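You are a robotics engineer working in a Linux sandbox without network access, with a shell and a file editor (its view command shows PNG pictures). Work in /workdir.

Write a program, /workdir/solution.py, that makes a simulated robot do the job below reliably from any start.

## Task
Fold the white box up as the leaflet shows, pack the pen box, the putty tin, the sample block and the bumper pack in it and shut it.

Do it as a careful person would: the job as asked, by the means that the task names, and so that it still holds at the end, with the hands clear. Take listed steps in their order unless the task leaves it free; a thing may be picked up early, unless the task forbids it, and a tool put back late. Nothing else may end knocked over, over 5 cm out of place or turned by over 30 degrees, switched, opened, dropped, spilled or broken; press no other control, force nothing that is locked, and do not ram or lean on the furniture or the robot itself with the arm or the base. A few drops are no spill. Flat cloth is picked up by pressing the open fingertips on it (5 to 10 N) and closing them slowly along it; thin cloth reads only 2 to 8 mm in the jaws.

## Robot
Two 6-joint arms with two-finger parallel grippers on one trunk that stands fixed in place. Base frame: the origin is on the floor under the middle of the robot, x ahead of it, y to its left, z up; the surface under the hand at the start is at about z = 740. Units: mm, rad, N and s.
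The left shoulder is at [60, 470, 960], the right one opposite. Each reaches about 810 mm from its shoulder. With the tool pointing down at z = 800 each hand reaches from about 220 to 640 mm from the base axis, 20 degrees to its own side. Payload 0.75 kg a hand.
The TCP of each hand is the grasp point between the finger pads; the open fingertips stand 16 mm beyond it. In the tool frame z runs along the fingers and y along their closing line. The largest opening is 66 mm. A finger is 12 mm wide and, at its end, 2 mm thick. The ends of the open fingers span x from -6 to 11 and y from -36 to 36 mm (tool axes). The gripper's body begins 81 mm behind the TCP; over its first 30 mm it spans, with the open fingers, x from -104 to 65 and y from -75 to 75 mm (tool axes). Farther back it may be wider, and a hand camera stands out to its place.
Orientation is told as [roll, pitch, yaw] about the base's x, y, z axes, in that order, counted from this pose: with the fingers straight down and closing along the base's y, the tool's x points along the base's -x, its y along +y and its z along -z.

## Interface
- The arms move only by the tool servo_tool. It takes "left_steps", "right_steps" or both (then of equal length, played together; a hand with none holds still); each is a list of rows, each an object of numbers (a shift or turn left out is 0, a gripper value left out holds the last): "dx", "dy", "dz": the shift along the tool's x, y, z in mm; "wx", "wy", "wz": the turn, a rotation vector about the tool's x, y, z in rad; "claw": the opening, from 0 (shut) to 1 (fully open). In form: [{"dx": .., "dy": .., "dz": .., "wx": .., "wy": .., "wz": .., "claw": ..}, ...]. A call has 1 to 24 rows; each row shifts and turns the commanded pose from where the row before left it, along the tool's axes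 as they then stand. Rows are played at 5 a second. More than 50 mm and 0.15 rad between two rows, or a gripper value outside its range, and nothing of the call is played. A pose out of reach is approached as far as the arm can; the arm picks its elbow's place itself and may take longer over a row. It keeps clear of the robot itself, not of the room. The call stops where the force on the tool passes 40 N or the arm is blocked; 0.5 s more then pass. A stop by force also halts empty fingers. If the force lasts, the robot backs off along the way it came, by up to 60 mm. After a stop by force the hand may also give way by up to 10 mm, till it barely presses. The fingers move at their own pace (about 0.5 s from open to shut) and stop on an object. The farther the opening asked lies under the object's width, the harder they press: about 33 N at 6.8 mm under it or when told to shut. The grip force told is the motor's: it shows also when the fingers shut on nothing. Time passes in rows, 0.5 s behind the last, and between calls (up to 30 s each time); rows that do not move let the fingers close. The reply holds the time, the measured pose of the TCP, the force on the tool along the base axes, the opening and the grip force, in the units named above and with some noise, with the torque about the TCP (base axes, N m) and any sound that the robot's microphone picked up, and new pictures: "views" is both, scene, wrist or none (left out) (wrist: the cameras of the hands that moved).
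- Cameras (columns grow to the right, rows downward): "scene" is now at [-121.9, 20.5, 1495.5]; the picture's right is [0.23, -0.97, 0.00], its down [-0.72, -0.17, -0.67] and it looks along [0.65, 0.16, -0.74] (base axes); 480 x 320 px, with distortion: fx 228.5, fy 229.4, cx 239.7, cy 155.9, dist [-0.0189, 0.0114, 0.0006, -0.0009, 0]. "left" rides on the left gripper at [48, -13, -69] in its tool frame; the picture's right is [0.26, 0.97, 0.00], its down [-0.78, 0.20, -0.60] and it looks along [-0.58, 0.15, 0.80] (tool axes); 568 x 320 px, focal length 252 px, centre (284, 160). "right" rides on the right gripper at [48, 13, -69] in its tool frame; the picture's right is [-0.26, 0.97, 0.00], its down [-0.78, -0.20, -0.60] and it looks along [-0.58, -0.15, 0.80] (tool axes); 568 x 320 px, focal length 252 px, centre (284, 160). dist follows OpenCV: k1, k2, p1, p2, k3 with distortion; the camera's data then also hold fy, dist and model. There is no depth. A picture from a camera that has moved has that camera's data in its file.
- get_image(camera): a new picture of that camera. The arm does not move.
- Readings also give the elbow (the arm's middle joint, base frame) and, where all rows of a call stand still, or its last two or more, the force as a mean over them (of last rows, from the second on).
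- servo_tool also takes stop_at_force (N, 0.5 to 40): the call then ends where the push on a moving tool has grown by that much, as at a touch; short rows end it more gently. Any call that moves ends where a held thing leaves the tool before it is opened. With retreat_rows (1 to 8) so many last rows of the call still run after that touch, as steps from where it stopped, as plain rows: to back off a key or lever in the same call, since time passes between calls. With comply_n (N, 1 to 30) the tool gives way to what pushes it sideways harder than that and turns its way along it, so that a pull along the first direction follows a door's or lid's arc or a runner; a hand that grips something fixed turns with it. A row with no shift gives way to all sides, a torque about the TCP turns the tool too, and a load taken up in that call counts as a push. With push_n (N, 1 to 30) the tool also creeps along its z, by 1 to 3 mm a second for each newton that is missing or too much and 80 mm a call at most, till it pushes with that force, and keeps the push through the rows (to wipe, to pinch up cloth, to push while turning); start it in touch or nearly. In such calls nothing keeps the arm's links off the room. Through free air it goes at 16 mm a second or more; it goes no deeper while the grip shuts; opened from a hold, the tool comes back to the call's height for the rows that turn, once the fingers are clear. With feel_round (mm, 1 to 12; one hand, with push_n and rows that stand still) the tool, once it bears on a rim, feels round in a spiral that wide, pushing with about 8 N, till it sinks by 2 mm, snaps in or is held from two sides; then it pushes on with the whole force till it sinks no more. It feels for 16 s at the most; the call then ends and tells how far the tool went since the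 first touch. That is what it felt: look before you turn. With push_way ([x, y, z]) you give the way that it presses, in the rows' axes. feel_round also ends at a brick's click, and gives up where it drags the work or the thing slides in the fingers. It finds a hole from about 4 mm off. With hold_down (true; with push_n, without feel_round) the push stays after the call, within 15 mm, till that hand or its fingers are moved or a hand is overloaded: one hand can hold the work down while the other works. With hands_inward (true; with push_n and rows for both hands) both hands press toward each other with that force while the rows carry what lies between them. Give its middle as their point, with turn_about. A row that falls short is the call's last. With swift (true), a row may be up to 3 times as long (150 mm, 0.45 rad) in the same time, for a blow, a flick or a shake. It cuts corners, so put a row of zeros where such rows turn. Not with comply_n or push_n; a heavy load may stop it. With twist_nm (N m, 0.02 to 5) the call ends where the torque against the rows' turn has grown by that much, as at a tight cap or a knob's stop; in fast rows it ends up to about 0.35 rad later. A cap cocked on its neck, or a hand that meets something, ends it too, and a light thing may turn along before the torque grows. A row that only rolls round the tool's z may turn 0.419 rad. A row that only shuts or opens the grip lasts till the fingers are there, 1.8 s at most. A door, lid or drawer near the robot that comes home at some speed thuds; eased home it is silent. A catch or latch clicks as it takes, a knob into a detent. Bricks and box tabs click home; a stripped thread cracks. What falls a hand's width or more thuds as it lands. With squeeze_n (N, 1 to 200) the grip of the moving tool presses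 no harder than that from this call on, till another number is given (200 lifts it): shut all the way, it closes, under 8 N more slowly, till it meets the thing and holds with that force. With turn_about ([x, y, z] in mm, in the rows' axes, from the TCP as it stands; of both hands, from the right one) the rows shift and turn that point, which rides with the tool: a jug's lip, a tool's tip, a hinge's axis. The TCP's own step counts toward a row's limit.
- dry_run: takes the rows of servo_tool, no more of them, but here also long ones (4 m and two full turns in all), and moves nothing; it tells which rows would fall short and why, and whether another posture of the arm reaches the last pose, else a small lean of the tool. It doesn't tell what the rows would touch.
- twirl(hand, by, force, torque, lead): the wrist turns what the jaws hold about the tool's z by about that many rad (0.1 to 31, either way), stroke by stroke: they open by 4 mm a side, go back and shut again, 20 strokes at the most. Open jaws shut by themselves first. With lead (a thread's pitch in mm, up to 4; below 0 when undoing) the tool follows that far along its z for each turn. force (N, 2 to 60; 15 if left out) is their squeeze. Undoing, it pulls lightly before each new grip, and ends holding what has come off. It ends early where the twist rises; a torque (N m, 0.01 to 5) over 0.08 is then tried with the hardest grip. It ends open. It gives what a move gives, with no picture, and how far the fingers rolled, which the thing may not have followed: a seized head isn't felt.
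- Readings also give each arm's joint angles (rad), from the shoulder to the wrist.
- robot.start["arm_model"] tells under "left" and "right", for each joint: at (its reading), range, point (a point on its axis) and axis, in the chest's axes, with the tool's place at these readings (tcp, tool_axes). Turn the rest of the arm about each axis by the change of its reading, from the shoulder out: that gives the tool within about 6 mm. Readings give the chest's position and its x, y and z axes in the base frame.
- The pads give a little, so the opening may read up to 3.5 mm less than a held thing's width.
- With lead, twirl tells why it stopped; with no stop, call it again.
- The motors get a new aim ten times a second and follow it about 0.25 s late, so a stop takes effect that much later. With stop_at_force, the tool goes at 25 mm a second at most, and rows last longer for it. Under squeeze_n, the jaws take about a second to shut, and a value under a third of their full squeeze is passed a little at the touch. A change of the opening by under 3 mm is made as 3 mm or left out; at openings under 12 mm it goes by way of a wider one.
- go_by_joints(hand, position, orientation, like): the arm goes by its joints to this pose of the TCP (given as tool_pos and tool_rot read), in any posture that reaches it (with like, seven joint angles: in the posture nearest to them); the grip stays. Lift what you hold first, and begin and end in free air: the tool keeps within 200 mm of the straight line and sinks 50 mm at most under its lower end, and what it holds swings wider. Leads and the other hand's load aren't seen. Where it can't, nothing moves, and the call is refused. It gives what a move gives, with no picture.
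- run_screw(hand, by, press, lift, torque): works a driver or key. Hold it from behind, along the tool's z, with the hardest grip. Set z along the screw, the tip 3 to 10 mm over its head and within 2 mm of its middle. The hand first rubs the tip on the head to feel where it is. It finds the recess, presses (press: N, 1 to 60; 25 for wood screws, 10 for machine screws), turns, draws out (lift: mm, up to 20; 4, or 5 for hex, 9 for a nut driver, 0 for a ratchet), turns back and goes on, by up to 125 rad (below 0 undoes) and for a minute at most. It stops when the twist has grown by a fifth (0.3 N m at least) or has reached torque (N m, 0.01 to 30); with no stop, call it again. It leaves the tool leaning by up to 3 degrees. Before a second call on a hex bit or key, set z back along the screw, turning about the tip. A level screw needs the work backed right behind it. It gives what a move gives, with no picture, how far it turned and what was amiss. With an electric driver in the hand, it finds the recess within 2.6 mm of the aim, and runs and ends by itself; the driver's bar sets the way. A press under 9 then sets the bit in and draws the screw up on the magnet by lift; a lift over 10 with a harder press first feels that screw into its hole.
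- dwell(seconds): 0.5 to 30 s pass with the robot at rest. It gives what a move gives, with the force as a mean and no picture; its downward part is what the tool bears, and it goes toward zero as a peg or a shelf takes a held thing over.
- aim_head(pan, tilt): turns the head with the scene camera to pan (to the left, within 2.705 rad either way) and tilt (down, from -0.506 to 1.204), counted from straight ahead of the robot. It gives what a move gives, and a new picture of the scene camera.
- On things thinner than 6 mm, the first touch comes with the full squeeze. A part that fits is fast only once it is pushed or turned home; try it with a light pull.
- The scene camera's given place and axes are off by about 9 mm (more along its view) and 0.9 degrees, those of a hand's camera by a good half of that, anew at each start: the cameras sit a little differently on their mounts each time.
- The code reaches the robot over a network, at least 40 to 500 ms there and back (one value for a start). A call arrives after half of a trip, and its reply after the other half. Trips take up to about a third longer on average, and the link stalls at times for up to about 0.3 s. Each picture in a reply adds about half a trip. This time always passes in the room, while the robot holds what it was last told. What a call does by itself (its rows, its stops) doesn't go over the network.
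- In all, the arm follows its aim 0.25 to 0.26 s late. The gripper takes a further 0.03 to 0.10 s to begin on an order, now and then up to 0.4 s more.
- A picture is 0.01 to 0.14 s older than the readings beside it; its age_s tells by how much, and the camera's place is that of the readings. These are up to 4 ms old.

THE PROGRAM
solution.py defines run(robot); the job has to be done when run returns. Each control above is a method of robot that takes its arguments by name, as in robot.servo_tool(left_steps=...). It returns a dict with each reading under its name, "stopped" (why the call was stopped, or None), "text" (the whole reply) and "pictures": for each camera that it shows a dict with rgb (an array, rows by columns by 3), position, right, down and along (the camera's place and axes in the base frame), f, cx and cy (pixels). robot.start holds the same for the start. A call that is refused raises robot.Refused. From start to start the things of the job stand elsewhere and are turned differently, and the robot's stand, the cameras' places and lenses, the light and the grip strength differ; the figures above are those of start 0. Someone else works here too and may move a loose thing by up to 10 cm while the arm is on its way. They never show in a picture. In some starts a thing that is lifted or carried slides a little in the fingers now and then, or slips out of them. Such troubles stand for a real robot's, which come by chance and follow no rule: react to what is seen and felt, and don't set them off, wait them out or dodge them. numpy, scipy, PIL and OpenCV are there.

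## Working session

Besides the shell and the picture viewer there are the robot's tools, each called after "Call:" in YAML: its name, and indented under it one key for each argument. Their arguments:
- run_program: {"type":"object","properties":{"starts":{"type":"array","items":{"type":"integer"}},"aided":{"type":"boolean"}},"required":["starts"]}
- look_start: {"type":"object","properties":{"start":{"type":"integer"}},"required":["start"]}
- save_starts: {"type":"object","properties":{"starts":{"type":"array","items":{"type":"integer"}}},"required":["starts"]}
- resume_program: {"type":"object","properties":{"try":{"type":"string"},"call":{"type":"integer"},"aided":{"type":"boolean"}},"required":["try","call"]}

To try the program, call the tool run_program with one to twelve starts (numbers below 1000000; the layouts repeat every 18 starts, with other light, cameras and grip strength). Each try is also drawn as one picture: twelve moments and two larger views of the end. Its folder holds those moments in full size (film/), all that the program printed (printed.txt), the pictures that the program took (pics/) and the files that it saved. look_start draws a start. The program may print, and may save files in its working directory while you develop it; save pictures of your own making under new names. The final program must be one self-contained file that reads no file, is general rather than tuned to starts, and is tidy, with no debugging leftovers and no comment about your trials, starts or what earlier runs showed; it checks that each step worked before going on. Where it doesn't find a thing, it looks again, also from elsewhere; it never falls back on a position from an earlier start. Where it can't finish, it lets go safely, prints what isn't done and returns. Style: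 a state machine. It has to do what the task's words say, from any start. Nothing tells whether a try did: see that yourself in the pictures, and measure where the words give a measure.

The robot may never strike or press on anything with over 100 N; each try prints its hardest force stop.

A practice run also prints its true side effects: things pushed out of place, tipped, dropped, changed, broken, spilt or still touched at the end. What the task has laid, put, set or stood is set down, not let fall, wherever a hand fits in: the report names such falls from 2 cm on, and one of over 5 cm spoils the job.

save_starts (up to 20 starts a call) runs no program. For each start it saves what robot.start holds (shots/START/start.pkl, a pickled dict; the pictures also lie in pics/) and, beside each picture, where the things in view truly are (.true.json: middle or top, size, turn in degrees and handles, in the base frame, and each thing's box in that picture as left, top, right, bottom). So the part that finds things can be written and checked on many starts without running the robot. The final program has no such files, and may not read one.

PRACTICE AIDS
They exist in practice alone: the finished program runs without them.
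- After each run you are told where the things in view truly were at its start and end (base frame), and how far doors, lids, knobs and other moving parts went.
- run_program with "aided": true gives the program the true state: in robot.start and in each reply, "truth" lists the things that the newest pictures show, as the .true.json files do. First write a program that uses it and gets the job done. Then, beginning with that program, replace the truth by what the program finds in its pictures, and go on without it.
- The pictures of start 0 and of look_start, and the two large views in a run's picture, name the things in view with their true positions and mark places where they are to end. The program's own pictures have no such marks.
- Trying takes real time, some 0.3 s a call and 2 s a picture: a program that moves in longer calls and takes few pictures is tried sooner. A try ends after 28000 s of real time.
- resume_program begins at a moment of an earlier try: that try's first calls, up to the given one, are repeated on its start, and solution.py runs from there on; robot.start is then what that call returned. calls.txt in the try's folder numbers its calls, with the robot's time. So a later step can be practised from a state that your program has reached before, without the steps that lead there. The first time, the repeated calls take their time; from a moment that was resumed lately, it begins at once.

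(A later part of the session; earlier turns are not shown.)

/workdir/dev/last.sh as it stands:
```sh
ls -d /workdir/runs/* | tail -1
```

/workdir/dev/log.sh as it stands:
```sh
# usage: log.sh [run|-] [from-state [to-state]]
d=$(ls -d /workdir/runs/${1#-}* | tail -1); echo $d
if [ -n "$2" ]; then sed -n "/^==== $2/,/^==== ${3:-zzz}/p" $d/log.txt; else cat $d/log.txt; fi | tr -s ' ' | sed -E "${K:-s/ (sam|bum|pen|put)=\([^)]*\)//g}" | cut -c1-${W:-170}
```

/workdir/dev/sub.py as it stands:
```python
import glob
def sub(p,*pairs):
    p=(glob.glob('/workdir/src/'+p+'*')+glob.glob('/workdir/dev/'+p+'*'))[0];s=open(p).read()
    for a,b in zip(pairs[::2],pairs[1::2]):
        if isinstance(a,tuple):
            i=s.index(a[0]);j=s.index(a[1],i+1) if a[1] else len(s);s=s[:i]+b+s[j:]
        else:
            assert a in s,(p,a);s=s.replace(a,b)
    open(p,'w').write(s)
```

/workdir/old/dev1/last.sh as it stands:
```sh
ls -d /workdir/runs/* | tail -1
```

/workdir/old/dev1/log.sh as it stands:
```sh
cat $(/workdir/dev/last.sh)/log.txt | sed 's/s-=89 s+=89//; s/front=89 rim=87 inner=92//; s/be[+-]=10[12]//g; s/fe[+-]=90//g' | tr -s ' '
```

```bash
cd /workdir/dev; python3 - <<'E'
from sub import sub
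sub('44_','np.tanh(7 * (across - 1.5 * beyond) - 0.1)','np.tanh(10 * np.maximum(across - beyond - 0.02, 0))','strength > 0.58 * shown','strength > 0.57 * shown')
E
cd ..; K=s/x/x/ bash dev/log.sh 102_start28 | awk '/^ (60[0-9]|610) /||(/see|best/&&p){print;p=1;next}{p=0}' | cut -c1-140;  bash dev/log.sh 102_start28 "raise_near_side " "bring_blank+" | head -24 | cut -c1-140; bash dev/log.sh 102_start28 "roll_front " "roll_front+" | sed -n '1,/!!!!/p' | cut -c1-150
```

```text
 600 R8 11,-66,123 e0,-1,0 F3,4,-1 o66 g0 
 see sam [0.6 0.5]
 602 R15 192,-463,134 e0,-4,2 F8,1,0 o66 g0 
 see bum None
 604 R16 127,-374,168 e-1,1,2 F6,3,1 o66 g0 
 see bum [-0.6 2.4]
 606 R8 184,-448,60 e-1,-1,0 F0,0,0 o66 g0 
 see bum near [0.8 1.4]
 608 R8 187,-448,6 e0,0,1 F1,1,0 o66 g0 bum=(631,-519,750,y-155,t0)
 609 R4 184,-449,2 e-3,-1,-3 F-1,0,1 o0 g0 
/workdir/runs/102_start28
==== raise_near_side call 99 t 206 B=(477,21,y19,t0)
 best l pinning [0, 28, -1] 1.0
 100 L21 107,-6,31 e-2,-2,2 F-4,7,2 o0 g26 
 101 L4 108,-8,7 e-2,-3,3 F-3,4,1 o0 g26 
 102 L3 107,-7,2 e-3,-2,-2 P0,0,-20 F2,-4,19 o0 g26 
 103 L1 107,-6,2 e-2,-2,-2 P0,0,-24 F3,-5,20 o0 g26 
 104 L1 106,-6,1 e-3,-1,-3 P0,0,-27 F2,-4,24 o0 g26 
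 105 R15 -157,-90,124 e-1,1,-2 F-3,-1,1 o66 g0 [l F3,-2,26] 
 look s85 e-0.9,-1.0,0.5 
 best r tipping [28, 10, 1] 0.86
 109 R11 -114,4,24 e0,-1,0 F-4,-3,1 o66 g0 
 110 R3 -116,3,6 e-2,-2,0 F-4,-3,4 o66 g0 
 111 R1 -116,3,6 e-2,-2,1 P0,0,-6 F-2,-4,13 o66 g0 
 112 R4 -104,1,5 e1,-4,0 P7,0,-8 F-4,-1,16 o66 g1 [l F6,-3,24] B=(478,21,y19,t0)
 113 R10 -105,4,108 e-2,3,-1 F4,2,0 o66 g0 [l F2,-2,26] fs=1 B=(477,21,y20,t1)
 114 R10 -126,6,17 e0,1,0 F0,-1,2 o66 g0 
 115 R1 -132,-2,5 e-6,-7,-12 P0,0,-8 F1,-1,1 o66 g0 
 116 R6 -121,13,2 e-20,8,-6 F-19,-6,10 o66 g0 [l F5,-5,24] 
 117 R21 -40,1,169 e-1,1,0 F-4,-2,0 o66 g0 [l F2,-2,26] 
 118 R7 -62,-1,149 e1,-1,0 F5,3,-2 o0 g26 
 119 R4 -62,-1,149 e1,-1,0 F4,3,-1 o0 g26 
!!!! raise_near_side 119 Trouble('the near side is not in the jaws') ['raise_near_side:1610', 'pinch:1360', 'require:35'] B=(477,21,y20,t1)
 120 R1 -62,1,150 e0,2,1 F-2,-3,0 o0 g26 
/workdir/runs/102_start28
==== roll_front call 244 t 502 ns=68 fs=69 nfe=71 ffe=73 front=15 rim=62 inner=2 B=(418,-12,y0,t0)
 best l roll_front.clamping [-36, 1] 1.0
 245 L11 0,54,78 e1,1,-1 F0,1,-3 o66 g0 
 246 L22 -74,52,80 e-1,-1,0 F1,-1,1 o66 g0 
 247 L9 -98,57,68 e0,1,-2 F1,0,1 o66 g0 
 248 L8 -99,56,11 e0,0,1 F-1,2,2 o66 g0 
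 249 L3 -99,58,7 e0,2,-2 P0,0,-22 F3,-5,20 o66 g0 
 250 L1 -98,57,8 e0,1,-1 P0,0,-28 F2,-2,25 o66 g0 
 251 get_image [l F2,-2,25] 
 look s95 e-0.5,-0.5,0.3 
 best r roll_front.raising [-1] 0.42
 254 R8 -32,-143,93 e-2,0,0 F3,3,-1 o66 g0 
 255 R5 -32,-143,59 e-2,0,1 F0,0,1 o66 g0 
 256 R2 -31,-134,21 e-1,-1,1 F-5,-5,6 o66 g0 
 257 R2 -31,-111,21 e-1,0,0 P2,3,-3 F-2,-2,1 o66 g0 
 258 R1 -31,-109,28 e-1,-1,-2 P3,3,-4 F0,-1,-4 o66 g0 front=20 inner=1
 259 R2 -30,-104,37 e0,-3,-4 P3,4,-3 F-1,-1,-5 o66 g1 front=33
 260 R5 -29,-93,40 e1,-3,-2 P2,3,-1 F-5,-6,-1 o66 g1 front=49
 261 L7 -85,60,6 e-5,5,-1 P0,0,-30 F-5,4,32 o26 g1 [r F-3,-4,-0] ns=91 fs=68 nfe=88 front=47 rim=61 B=(415,-7,y1,t0)
 262 L1 -85,61,5 e-6,6,-2 P0,0,-26 F-5,6,32 o26 g1 
 263 L1 -85,61,5 e-6,6,-1 P0,0,-22 F-7,9,29 o26 g0 ns=92
 264 R4 -28,-84,41 e2,-3,0 P1,2,2 F-3,-7,0 o66 g1 [l F-7,8,29] fs=67 nfe=89 ffe=75 front=59
 265 R4 -27,-75,40 e3,-1,1 P1,3,1 F-3,-7,0 o66 g1 ffe=85 front=72 rim=60
 266 R3 -25,-71,39 e5,-2,3 P0,3,1 F-2,-7,2 o66 g1 ffe=92 front=77 rim=58
 267 R2 -27,-67,37 e3,-1,2 P0,3,0 F0,-6,2 o66 g1 ffe=98 front=82 rim=57
 268 R7 -31,-65,7 e-1,1,2 P0,3,-22 F1,-4,27 o65 g0 nfe=90 ffe=101 front=85 rim=55
 269 R4 -30,-63,7 e0,3,2 P0,1,-24 F1,1,24 o62 g9 ffe=107 front=89 rim=54 inner=0
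 270 R1 -30,-63,7 e0,3,2 P0,1,-27 F2,2,26 o62 g9 
 271 L9 -98,55,13 e1,0,1 F2,-3,-4 o66 g0 [r F1,1,27] ns=87 ffe=108 front=90 rim=53
 272 L7 -99,56,76 e0,1,-1 F0,1,-2 o66 g0 nfe=91 ffe=109
 look s21 e1.0,2.0,0.4 
 best l roll_front.poking.<lambda> [20, 0, 0] 1.0
 276 L22 96,45,80 e-1,0,-1 F-5,4,0 o0 g26 nfe=92 ffe=110
 277 L5 132,59,63 e-1,-1,-3 F-6,5,0 o0 g26 
 278 L4 134,59,37 e1,-1,1 F0,-1,1 o0 g25 
 279 L2 121,60,36 e1,0,0 P-1,1,0 F6,-6,-1 o0 g26 front=91
 280 L1 115,60,40 e4,0,4 P-2,2,1 F7,-6,-1 o0 g25 fs=74 ffe=105
 281 L1 110,61,41 e4,1,5 P-3,2,0 F7,-5,1 o0 g26 fs=81 ffe=98
 282 L1 104,61,41 e3,1,5 P-3,1,-2 F7,-5,1 o0 g26 fs=87 ffe=91 front=90
 283 L1 101,61,42 e4,1,6 P-2,0,-4 F8,-4,3 o0 g25 ns=86 fs=91 ffe=90
 284 L1 101,60,42 e4,0,6 P-1,-1,-4 F4,-1,0 o0 g26 [r F-1,-2,29] 
 285 dwell [l F4,-1,1] 
 286 L11 110,59,70 e-2,-1,-1 F-1,0,-3 o0 g26 fs=88
 best l roll_front.poking.<lambda> [20, 0, -45] 1.0
 287 L15 -135,60,65 e-1,0,-1 F-1,1,1 o0 g26 nfe=93
 288 L4 -134,60,36 e-1,0,0 F0,0,3 o0 g25 
 289 L2 -119,61,35 e0,1,-1 F-2,3,1 o0 g26 
 290 L1 -112,61,35 e-1,1,-1 P0,0,1 F-2,3,1 o0 g26 
 291 L1 -106,60,35 e0,0,-1 P0,0,1 F-3,3,0 o0 g26 
 292 L1 -104,59,36 e-3,-1,0 P0,0,1 F-6,6,4 o0 g26 [r F1,0,27] ns=88 nfe=90
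 293 L1 -101,59,36 e-4,-1,0 P1,-1,1 F-6,6,3 o0 g26 ns=92
 294 L1 -100,59,36 e-4,-1,0 P2,-2,0 F-9,8,8 o0 g26 
 295 dwell [l F-9,7,8] 
 296 L11 -112,60,71 e-1,0,0 F0,1,-3 o0 g26 ns=88
 best l roll_front.poking.<lambda> [50, -30, -45] 0.52
 297 L22 161,-16,201 e0,-1,0 F1,-1,2 o0 g26 
 298 L7 58,-73,97 e-2,-1,0 F1,0,0 o0 g26 
 299 L3 58,-73,77 e-2,-2,1 F-4,6,3 o0 g26 rim=56 inner=1
 300 L1 59,-67,71 e-1,-2,3 F0,-3,2 o0 g26 rim=64 inner=3
 301 L2 58,-62,58 e-2,-2,2 P0,0,-1 F0,-1,3 o0 g25 rim=74 inner=5
 302 L1 59,-60,46 e-1,-1,2 P1,-1,-2 F-4,4,5 o0 g26 ns=89 fs=89 rim=88 inner=8
 303 L1 64,-65,48 e4,-3,13 P2,-2,-3 F-14,12,17 o0 g25 [r F3,3,28] inner=7 B=(417,-9,y0,t0)
 304 L1 68,-71,49 e8,-4,21 P3,-3,-6 F-13,14,22 o0 g26 inner=6 B=(419,-10,y-2,t0)
 305 L1 70,-73,47 e10,-1,24 P2,-3,-6 F-16,17,27 o0 g25 inner=7 B=(420,-11,y-2,t0)
 306 L1 73,-78,47 e13,-2,26 P2,-4,-5 F-15,16,27 o0 g26 inner=8 B=(422,-12,y-3,t0)
 307 R4 -27,-78,5 e2,2,2 P0,0,-18 F3,6,23 o50 g30 [l F-2,4,14] ns=90 fs=90 nfe=89 ffe=89 front=87 rim=96 inner=12
 308 R4 -27,-82,4 e2,8,2 P0,0,-18 F5,12,15 o50 g28 [l F-5,4,14] front=85 rim=91 inner=20 B=(420,-14,y-2,t0)
 309 L7 60,-53,66 e0,-1,0 F3,-4,-2 o0 g26 [r F3,8,18] front=84 inner=21 B=(420,-15,y-2,t0)
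 310 R1 -31,-89,4 e-2,2,2 P0,0,-10 F3,6,4 o49 g27 rim=90 B=(416,-21,y-2,t0)
 311 R1 -32,-90,5 e-2,3,3 P0,0,-10 F2,6,5 o49 g32 front=83 rim=89 inner=23 B=(415,-22,y-1,t0)
 312 R1 -32,-90,5 e-3,4,3 P0,0,-10 F3,5,6 o49 g32 inner=24
 313 R1 -32,-91,5 e-3,4,3 P0,0,-10 F3,6,6 o49 g32 rim=88 inner=25
 314 dwell [r F2,5,5] rim=87 inner=26
 315 R4 -29,-93,5 e1,1,3 F-1,-2,-2 o48 g31 front=82 B=(418,-25,y-2,t0)
 316 R7 -30,-97,60 e0,-2,-2 F0,0,-4 o48 g31 inner=27 back=-1 B=(417,-28,y-2,t1)
!!!! roll_front 316 Trouble('the inner wall is not rolled over the ears') ['roll_front:1769', 'require:35'] ns=90 fs=90 nfe=89 ffe=89 front=82 rim=87 
```

```bash
cd /workdir; for d in runs/09[78]* runs/100* runs/102*; do grep -A11 -E "poking.*[\[(](45|50|40)," $d/log.txt | awk -v d=${d#runs/} '/best/{printf "\n%s %s %s %s %s: ",d,$4,$5,$6,$7;n=0;next} /^ [0-9]+ [LR][12] .* P.* o0 /{printf "%s %s %s| ",$3,$4,$6}' | cut -c1-260; done | grep -v '^$'
```

```text
097_start12 (50, -30, -60) 0.44: 58,-63,59 e-2,-2,2 F-1,-1,2| 59,-62,49 e-1,-1,4 F-5,4,4| 63,-64,40 e3,-1,5 F-6,7,8| 63,-68,34 e3,0,5 F-5,5,8| 63,-71,26 e3,1,2 F-4,7,8| 65,-72,18 e5,6,-4 F-6,10,10| 
097_start19 (50, -30, -60) 0.47: 58,-68,68 e-2,-2,-1 F0,-2,1| 58,-62,59 e-2,-1,2 F1,-3,2| 59,-60,48 e-1,0,3 F-4,4,4| 64,-63,40 e4,0,5 F-5,6,6| 63,-67,32 e3,1,3 F-5,6,8| 63,-71,26 e3,1,2 F-4,5,8| 63,-76,22 e3,1,1 F-4,7,8| 
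097_start3 (50, -30, -60) 0.42: 58,-69,69 e-2,-2,0 F1,-2,0| 59,-65,61 e-1,-2,3 F2,-2,3| 60,-62,50 e0,-1,4 F-4,3,4| 62,-64,40 e2,0,4 F-6,5,8| 62,-68,32 e2,1,3 F-5,6,8| 62,-73,27 e2,0,2 F-5,7,8| 61,-77,24 e1,1,2 F-6,7,8| 
098_start19 (50, -30, -60) 0.47: 58,-67,67 e-2,-1,-2 F1,-2,2| 58,-61,58 e-2,0,1 F1,-2,2| 60,-61,48 e0,-1,3 F-5,3,5| 62,-63,39 e2,0,4 F-5,6,6| 62,-67,32 e2,1,3 F-5,7,7| 62,-72,26 e2,1,2 F-5,7,7| 62,-76,22 e2,1,0 F-4,6,7| 
098_start2 (50, -30, -60) 0.46: 59,-68,68 e-1,-3,0 F1,-1,2| 58,-61,58 e-2,-1,1 F1,-2,3| 58,-60,47 e-2,-1,3 F-4,3,5| 60,-63,38 e0,0,3 F-5,6,6| 61,-66,30 e1,1,1 F-5,6,7| 61,-72,24 e1,0,0 F-6,6,8| 61,-76,22 e1,1,1 F-6,7,6| 
098_start4 (50, -30, -60) 0.47: 59,-66,67 e-1,-1,-1 F2,-2,2| 58,-61,60 e-2,0,3 F1,-2,2| 61,-60,47 e1,0,2 F-4,3,4| 63,-63,39 e3,0,4 F-5,6,6| 63,-67,31 e3,1,3 F-4,7,8| 63,-71,25 e3,1,1 F-5,5,7| 62,-75,23 e2,2,1 F-5,7,7| 
098_start6 (50, -30, -60) 0.46: 60,-65,69 e0,0,1 F1,-2,2| 61,-61,57 e1,-1,1 F0,0,3| 61,-61,48 e1,-2,4 F-2,3,5| 63,-63,40 e3,0,5 F-3,5,6| 63,-67,31 e3,1,3 F-5,6,8| 64,-71,26 e4,1,2 F-4,6,8| 63,-76,23 e3,1,2 F-2,6,7| 
100_start25 (50, -30, -60) 0.45: 58,-68,69 e-2,-3,1 F0,-2,3| 59,-63,58 e-1,-3,2 F1,-2,3| 58,-62,48 e-2,-2,4 F-5,3,4| 59,-64,38 e-1,-1,4 F-6,5,8| 59,-67,30 e-1,0,2 F-6,6,7| 59,-73,24 e-1,-1,0 F-5,6,7| 62,-74,19 e2,3,-2 F-6,7,6| 
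100_start26 (50, -30, -60) 0.46: 59,-65,67 e-1,0,-1 F2,-2,2| 58,-61,59 e-2,-1,3 F-1,-1,2| 60,-60,48 e0,-1,3 F-4,4,6| 64,-63,39 e4,0,5 F-4,5,7| 62,-67,30 e2,0,2 F-5,6,7| 63,-72,25 e3,0,1 F-5,5,7| 64,-74,23 e4,3,1 F-4,6,7| 
100_start27 (50, -30, -60) 0.45: 59,-68,74 e-1,-4,6 F0,-2,4| 59,-60,58 e-1,0,2 F0,-1,3| 61,-60,47 e1,0,3 F-4,3,6| 63,-62,38 e3,1,4 F-3,4,7| 64,-66,30 e4,1,2 F-5,4,7| 62,-70,25 e2,2,1 F-4,5,7| 63,-74,20 e3,2,-1 F-4,6,7| 
102_start28 [50, -30, -45] 0.52: 58,-62,58 e-2,-2,2 F0,-1,3| 59,-60,46 e-1,-1,2 F-4,4,5| 64,-65,48 e4,-3,13 F-14,12,17| 68,-71,49 e8,-4,21 F-13,14,22| 70,-73,47 e10,-1,24 F-16,17,27| 73,-78,47 e13,-2,26 F-15,16,27| 
102_start28 [50, -30, -60] 0.33: 58,-66,67 e-2,-1,-2 F1,-2,1| 59,-61,48 e-1,-1,3 F-4,3,4| 62,-62,37 e2,1,2 F-4,4,5| 62,-66,30 e2,2,1 F-7,7,5| 62,-71,24 e2,2,0 F-6,8,7| 62,-75,20 e2,2,-1 F-6,8,7| 
102_start29 [50, -30, -60] 0.46: 58,-68,70 e-2,-1,1 F0,-1,2| 59,-63,58 e-1,-1,1 F0,1,2| 60,-62,51 e0,-2,6 F-5,3,5| 63,-63,40 e3,1,5 F-5,6,6| 62,-66,31 e2,2,3 F-5,7,7| 62,-71,26 e2,2,2 F-5,7,6| 62,-76,23 e2,2,1 F-6,8,6| 
102_start32 [50, -30, -60] 0.47: 58,-63,59 e-2,-3,2 F0,-1,2| 60,-61,49 e0,-1,4 F-4,2,4| 64,-61,40 e4,2,5 F-5,6,6| 63,-66,31 e3,2,3 F-4,7,8| 64,-69,25 e4,3,1 F-5,6,8| 63,-74,22 e3,3,1 F-5,7,6| 
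102_start33 [50, -30, -60] 0.46: 58,-66,68 e-2,-1,0 F1,-1,2| 57,-63,57 e-3,-2,1 F-1,-1,3| 60,-62,49 e0,-2,4 F-4,3,5| 61,-64,40 e1,-1,5 F-6,6,7| 61,-68,33 e1,0,5 F-6,6,8| 61,-73,27 e1,-1,4 F-6,5,9| 64,-73,19 e4,3,-2 F-2,4,3| 
102_start33 [50, -30, -60] 0.45: 59,-60,57 e-1,0,1 F1,-1,3| 60,-60,45 e0,0,1 F-5,3,4| 61,-63,35 e1,0,1 F-4,4,4| 61,-66,30 e1,1,2 F-3,4,4| 61,-71,25 e1,1,1 F-4,5,4| 61,-76,22 e1,1,0 F-4,7,6| 
102_start35 [50, -30, -60] 0.45: 58,-66,69 e-2,-2,1 F1,-2,2| 59,-62,60 e-1,-2,4 F1,-3,4| 59,-61,48 e-1,-2,4 F-4,4,7| 62,-64,39 e2,-1,5 F-4,4,8| 62,-67,32 e2,0,4 F-5,4,8| 62,-71,26 e2,1,2 F-4,5,8| 63,-74,20 e3,3,-1 F-4,5,7| 
102_start36 [50, -30, -60] 0.46: 58,-66,68 e-2,-1,0 F0,-2,1| 59,-62,48 e-1,-2,4 F-4,3,5| 60,-64,40 e0,-1,5 F-5,6,8| 60,-68,31 e0,0,3 F-6,4,9| 60,-73,28 e0,-1,4 F-7,7,9| 65,-74,20 e5,3,-2 F-5,5,5| 
```

```bash
cd /workdir; wc -l src/*; cat src/10_* src/20_*
```

```text
   220 src/10_geometry.py
   184 src/20_rig.py
   118 src/30_box.py
    36 src/35_things.py
   183 src/40_vision.py
    98 src/42_tracking.py
   135 src/44_finding.py
   169 src/50_planning.py
   134 src/60_job.py
   252 src/65_folds.py
   437 src/70_states.py
   164 src/75_packing.py
    81 src/80_main.py
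  2211 total
"""Fold the white box, pack the four things in it and shut it."""
import collections
import contextlib
import dataclasses
import functools
import itertools

import cv2
import numpy as np
from scipy.spatial.transform import Rotation

# ---------------------------------------------------------------- geometry

TABLE = 740.0
UP = np.array([0.0, 0.0, 1.0])
SLACK = np.zeros(3)
DOWNWARD = np.diag([-1.0, 1.0, -1.0])
rad, deg, norm = np.radians, np.degrees, np.linalg.norm


class Trouble(Exception):
    """A step could not be done."""


class Stopped(Trouble):
    """The robot ended a move early."""


class Slipped(Stopped):
    """What was in the jaws has left them."""


def require(condition, complaint):
    if not condition:
        raise Trouble(complaint)


def vec(*values):
    return np.array(values, float)


def unit(v):
    v = np.asarray(v, float)
    return v / (norm(v, axis=-1, keepdims=True) + 1e-12)


def wrap(angle):
    return (angle + np.pi) % (2 * np.pi) - np.pi


def rot_y(angle):
    c, s = np.cos(angle), np.sin(angle)
    return np.array([[c, 0, s], [0, 1, 0], [-s, 0, c]])


def rot_z(angle):
    c, s = np.cos(angle), np.sin(angle)
    return np.array([[c, -s, 0], [s, c, 0], [0, 0, 1]])


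def turn(w):
    """The rotation matrix of a rotation vector."""
    angle = np.sqrt(w[0] ** 2 + w[1] ** 2 + w[2] ** 2) + 1e-12
    k = np.array([[0, -w[2], w[1]], [w[2], 0, -w[0]], [-w[1], w[0], 0]]) / angle
    return np.eye(3) + np.sin(angle) * k + (1 - np.cos(angle)) * k @ k


def rotvec(matrix):
    return Rotation.from_matrix(matrix).as_rotvec()


def frame(z, y):
    """Axes with this z, and a y as near to the given one as it can be."""
    z = unit(z)
    y = unit(y - z * np.dot(y, z))
    return np.column_stack([np.cross(y, z), y, z])


class Pose:
    """A rigid motion: calling it moves points, @ chains two."""

    def __init__(self, p=(0, 0, 0), R=np.eye(3)):
        self.p, self.R = np.asarray(p, float), R

    def __call__(self, points):
        return np.asarray(points, float) @ self.R.T + self.p

    def __matmul__(self, other):
        return Pose(self.R @ other.p + self.p, self.R @ other.R)

    def back(self, points):
        return (np.asarray(points, float) - self.p) @ self.R

    def inverse(self):
        return Pose(-self.p @ self.R, self.R.T)

    def shifted(self, by):
        return Pose(self.p + by, self.R)

    def toward(self, other, part):
        return Pose(self.p + part * (other.p - self.p), self.R @ turn(part * rotvec(self.R.T @ other.R)))


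def about(pivot, w):
    """The turn by the rotation vector w about a point."""
    R = turn(w)
    return Pose(pivot - R @ pivot, R)


# ---------------------------------------------------------------- the arms' build

SIDE = {"left": 1.0, "right": -1.0}
SHOULDER = {hand: vec(60, 470 * side, 960) for hand, side in SIDE.items()}
UPPER_ARM, FOREARM, HAND = vec(59.5, 0, 300), 300.05, 199.75
JOINT_LOW = vec(-3.0, -1.78, 0.33, -3.0, -1.79, -2.97)
JOINT_HIGH = vec(3.0, 1.20, 3.05, 3.0, 2.15, 2.97)
JAW = 66.0


def links(hand, q):
    """The elbow, the wrist and the tool's pose at these joint angles."""
    s = -SIDE[hand]
    R = rot_z(s * q[0]) @ rot_y(q[1])
    elbow = SHOULDER[hand] + R @ UPPER_ARM
    R = R @ rot_y(q[2])
    wrist = elbow + R[:, 2] * FOREARM
    R = R @ rot_z(s * q[3]) @ rot_y(q[4]) @ rot_z(s * q[5])
    return elbow, wrist, Pose(wrist + R[:, 2] * HAND, R)


def forward(hand, q):
    return links(hand, q)[2]


def postures(hand, pose):
    """The joint angles, wrist bent down and wrist bent up, that give a pose; none if it is too far."""
    s = -SIDE[hand]
    wrist = pose.p - pose.R[:, 2] * HAND - SHOULDER[hand]
    upper, kink = norm(UPPER_ARM), np.arctan2(UPPER_ARM[0], UPPER_ARM[2])
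    cosine = (wrist @ wrist - upper ** 2 - FOREARM ** 2) / (2 * upper * FOREARM)
    if abs(cosine) > 1:
        return []
    bend, waist = np.arccos(cosine), np.arctan2(wrist[1], wrist[0])
    lean = (np.arctan2(np.hypot(wrist[0], wrist[1]), wrist[2]) - kink
            - np.arctan2(FOREARM * np.sin(bend), upper + FOREARM * cosine))
    M = (rot_z(waist) @ rot_y(lean + bend + kink)).T @ pose.R
    return [vec(s * waist, lean, bend + kink, s * np.arctan2(k * M[1, 2], k * M[0, 2]),
                k * np.arccos(np.clip(M[2, 2], -1, 1)), s * np.arctan2(k * M[2, 1], -k * M[2, 0])) for k in (1, -1)]


def posture(hand, pose):
    return (postures(hand, pose) or [None])[0]


def nearest_posture(hand, pose, near):
    found = postures(hand, pose)
    return min(found, key=lambda q: abs(wrap(q - near)).sum()) if found else None


def in_range(q):
    return q is not None and bool((q > JOINT_LOW).all() and (q < JOINT_HIGH).all())


def gravity_load(q):
    """The torque of the arm's weight on each joint, in N m."""
    slope = q[1] + q[2]
    elbow = 3.44 * np.sin(slope) + 0.68 * (np.sin(slope) * np.cos(q[4]) + np.cos(slope) * np.sin(q[4]) * np.cos(q[3]))
    return vec(0, 6.1 * np.sin(q[1] + 0.166) + elbow, elbow, -0.68 * np.sin(slope) * np.sin(q[4]) * np.sin(q[3]),
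               0.68 * (np.cos(slope) * np.sin(q[4]) + np.sin(slope) * np.cos(q[4]) * np.cos(q[3])), 0)


def levers(hand, q):
    """For each joint, how far the fingertips go as it turns, in metres a radian."""
    tips = np.array([forward(hand, q + step)(fingertip()) for step in np.eye(7, 6) * 1e-4])
    return (tips[:6] - tips[6]) * 10


def fingertip(opening=0.0, side=0.0):
    """The middle of a finger's end in the tool's frame."""
    return vec(3.8, side * opening / 2, 15.9)


def low_corner(R, opening=0.0, side=0.0, normal=UP):
    """The corner of a finger's end that first meets a face with this normal when the tool has these axes."""
    x, y, _ = normal @ R
    across = np.clip(side - 2 * np.clip(10 * y, -1, 1), side - 1, side + 1) if side else -np.clip(20 * y, -2, 2)
    return fingertip(opening, side) + vec(-5 * np.clip(10 * x, -1, 1), 1.3 * across, 0)


@dataclasses.dataclass
class Key:
    """A moment of a stroke: the tool's pose, the jaws' opening, the fingertips' push and the box as it is then.

    What is None stays as it was."""
    pose: Pose
    opening: float = None
    push: np.ndarray = None
    box: object = None

    def but(self, **changes):
        return dataclasses.replace(self, **changes)

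    def shifted(self, by):
        return self.but(pose=self.pose.shifted(by))

    def drawn(self, by):
        """Drawn back along the fingers."""
        return self.shifted(-by * self.pose.R[:, 2])


def tip_at(point, R, tip=fingertip(), opening=None, **more):
    """The key that puts a point of the hand at a place. Mirrored axes give the mirrored stroke."""
    return Key(Pose(point - R @ tip, R * (1, np.sign(np.linalg.det(R)), 1)), opening, **more)


def leaning(hand, point, out, sideways=0.0, roll=0.0, swing=0.0):
    """Tool axes at a point, from angles in degrees: fingers down, leaning away from the shoulder and sideways."""
    away, s = point - SHOULDER[hand], SIDE[hand]
    return (rot_z(np.arctan2(away[1], away[0]) - s * rad(swing)) @ turn(rad(vec(s * sideways, -out, 0)))
            @ DOWNWARD @ rot_z(s * rad(roll)))


# ---------------------------------------------------------------- moving the arms

JOINT_PLAY = vec(4.6, 4.7, 7.8, 2.7, 1.8, 5.2) / 1000
PLAY_BY_LOAD = vec(0, 1.16, 0, 0, 0, 0) / 1000
JOINT_DROOP = vec(0, 2.9, 2.86, 13, 10, 0) / 1000
JOINT_STIFFNESS = vec(72, 275, 215, 72, 100, 22)


def rows_for(change):
    """How many rows a change of push needs: the arms are soft, so the command has far to go."""
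    return int(norm(change * (1, 1, 0.4)) / 4) + 1


class Arm:
    """One arm: where it is wanted, what it was told, and how its readings differ from the truth."""

    def __init__(self, rig, name):
        self.rig, self.name = rig, name
        self.errors = np.zeros(14)    # six joint offsets, two sags, the camera's shift and turn on its mount
        self.jaws = self.opening()    # the opening that was asked
        self.load = None
        self.forget(self.read_pose())

    def forget(self, told):
        """Begin anew from where the arm stands."""
        self.told = told
        self.q = self.drive = self.joints()
        self.lead = np.zeros(6)       # which way each joint last went
        self.push = SLACK             # the force that the fingertips are to press with
        self.holding = None           # the spot of the box that they hold down

    def read_pose(self):
        reply = self.rig.reply
        R = Rotation.from_euler("xyz", reply[self.name + "_tool_rot"]).as_matrix() @ DOWNWARD
        return Pose(reply[self.name + "_tool_pos"], R)

    def read_joints(self):
        return np.delete(self.rig.reply[self.name + "_joint angles"], 2)

    def opening(self):
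        return self.rig.reply[self.name + "_opening"]

    def force(self):
        return np.array(self.rig.reply[self.name + "_ft_force"])

    def offsets(self, q, errors=None):
        errors = self.errors if errors is None else errors
        return errors[:6] + vec(0, errors[6] / 10, errors[7] / 4, 0, 0, 0) * gravity_load(q)

    def joints(self):
        q = self.read_joints()
        return q + self.offsets(q)

    def pose(self):
        """Where the tool is."""
        return forward(self.name, self.joints())

    def aim(self):
        """Where the tool is wanted."""
        return forward(self.name, self.q)

    def key(self, **changes):
        return Key(self.aim(), **changes)

    def lag(self):
        """How far the fingertips are short of where they are wanted."""
        return self.aim()(fingertip()) - self.pose()(fingertip())

    def stiffness(self):
        """The force at the fingertips for each millimetre that they are held back."""
        lever = levers(self.name, self.q)
        return np.linalg.inv(1000 * lever.T @ (lever / JOINT_STIFFNESS[:, None]))

    def rows_to(self, q):
        """The row or two that take the arm to these true joint angles, with friction and droop made up for."""
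        load = gravity_load(q)
        drive = q + levers(self.name, q) @ self.push / JOINT_STIFFNESS if self.push.any() else q
        free = vec(1, 0, 0, 1, 1, 1) if self.push[2] < -15 else 1    # bearing down hard, a change would overload
        self.lead = np.clip(self.lead + free * (drive - self.drive) / 0.001, -1, 1)
        self.q, self.drive = q, drive
        goal = forward(self.name, drive - self.offsets(q) - JOINT_DROOP * load
                       + (JOINT_PLAY + PLAY_BY_LOAD * abs(load)) * self.lead)
        count = int(max(norm(goal.p - self.told.p) / 48, norm(rotvec(self.told.R.T @ goal.R)) / 0.145)) + 1
        rows = []
        for left in range(count, 0, -1):
            step = self.told.inverse() @ self.told.toward(goal, 1 / left)
            shift, w = step.p.round(1), rotvec(step.R).round(3)
            self.told = self.told @ Pose(shift, turn(w))
            rows.append(dict(zip(("dx", "dy", "dz", "wx", "wy", "wz"), map(float, [*shift, *w]))))
        return rows

    def line_to(self, pose, step, q):
        """Joint angles along a straight line from a posture to a pose."""
        here, path = forward(self.name, q), []
        count = int(max(norm(pose.p - here.p), 250 * norm(rotvec(here.R.T @ pose.R))) / step) + 1
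        for i in range(1, count + 1):
            before, q = q, nearest_posture(self.name, here.toward(pose, i / count), q)
            if not in_range(q) or abs(q - before).max() > 0.7:
                raise Trouble(f"the {self.name} hand can't reach")
            path.append(q)
        return path

    def swing(self, goal, start=None):
        """Joint angles on the direct way to a posture."""
        start = self.q if start is None else start
        marks = [forward(self.name, q) for q in np.linspace(start, goal, 9)]
        longest = max(max(norm(a.p - b.p) / 32, norm(rotvec(a.R.T @ b.R)) / 0.11) for a, b in zip(marks, marks[1:]))
        return list(np.linspace(start, goal, int(max(8 * longest, abs(goal - start).max() / 0.2)) + 2)[1:])


class Rig:
    """The robot with its two arms and its newest readings."""

    def __init__(self, robot):
        self.robot, self.reply, self.clicks = robot, robot.start, 0
        self.arms = {name: Arm(self, name) for name in SIDE}

    def call(self, control, **arguments):
        reply = getattr(self.robot, control)(**arguments)
        if "time" in reply:
            self.reply = reply
        self.clicks += sum(line.count("click") for line in reply["text"].splitlines() if "heard" in line)
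        return reply

    def anchor(self, arm, pose):
        """Go to an absolute pose in free air, so that the commanded pose is known exactly."""
        self.call("go_by_joints", hand=arm.name, position=pose.p.tolist(),
                  orientation=Rotation.from_matrix(pose.R @ DOWNWARD).as_euler("xyz").tolist(),
                  like=list(self.reply[arm.name + "_joint angles"]))
        arm.forget(pose)

    def play(self, arm, track, **how):
        """Play rows, each with its joint angles, its push and its opening."""
        track = collections.deque(track)
        while track:
            rows = []
            while track and len(rows) < 22:
                q, arm.push, opening = track.popleft()
                rows += arm.rows_to(q)
                if opening is not None and opening != arm.jaws:
                    arm.jaws, rows[-1]["claw"] = opening, float(np.clip(opening / JAW, 0, 1))
            stopped = self.call("servo_tool", **{arm.name + "_steps": rows}, **how)["stopped"]
            if stopped:
                arm.forget(arm.read_pose())
                arm.jaws = arm.opening()
                raise (Slipped if "left the tool" in stopped else Stopped)(stopped)

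    def follow(self, arm, *keys, step=8.0, **how):
        """Move through keys in one go; the push and the opening change evenly from each to the next."""
        track = [(arm.q, arm.push, arm.jaws)]
        for key in keys:
            q, push, opening = track[-1]
            more_push = SLACK if key.push is None else key.push - push
            more_opening = 0.0 if key.opening is None else key.opening - opening
            leg = arm.line_to(key.pose, step, q)
            leg += [leg[-1]] * (rows_for(more_push) - len(leg))
            stages = max(1, abs(more_opening) // 4)    # the jaws can't make smaller steps
            for i, q in enumerate(leg, 1):
                part = i / len(leg)
                track.append((q, push + part * more_push, opening + more_opening * np.ceil(part * stages) / stages))
        self.play(arm, track[1:], **how)

    def work(self, arm, *keys, most):
        """Go from key to key against a load, pushing the harder the more the last step fell short."""
        for key in keys:
            push = arm.push + 0.6 * arm.stiffness() @ arm.lag()
            self.follow(arm, key.but(push=push * min(1, most / (norm(push) + 1e-9))), step=12)

    def press(self, arm, force):
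        """Bear down with a force, as the arm feels it."""
        for _ in range(3):
            change = np.clip(arm.force()[2] - force, -6, 10) * UP
            if norm(change) < 2.5:
                return
            self.follow(arm, arm.key(push=arm.push + change))

    def grip(self, arm, opening, squeeze=200):
        """Move only the jaws."""
        self.play(arm, [(arm.q, arm.push, opening)] * 4, squeeze_n=squeeze)

    def wait(self, seconds):
        self.call("dwell", seconds=seconds)
```

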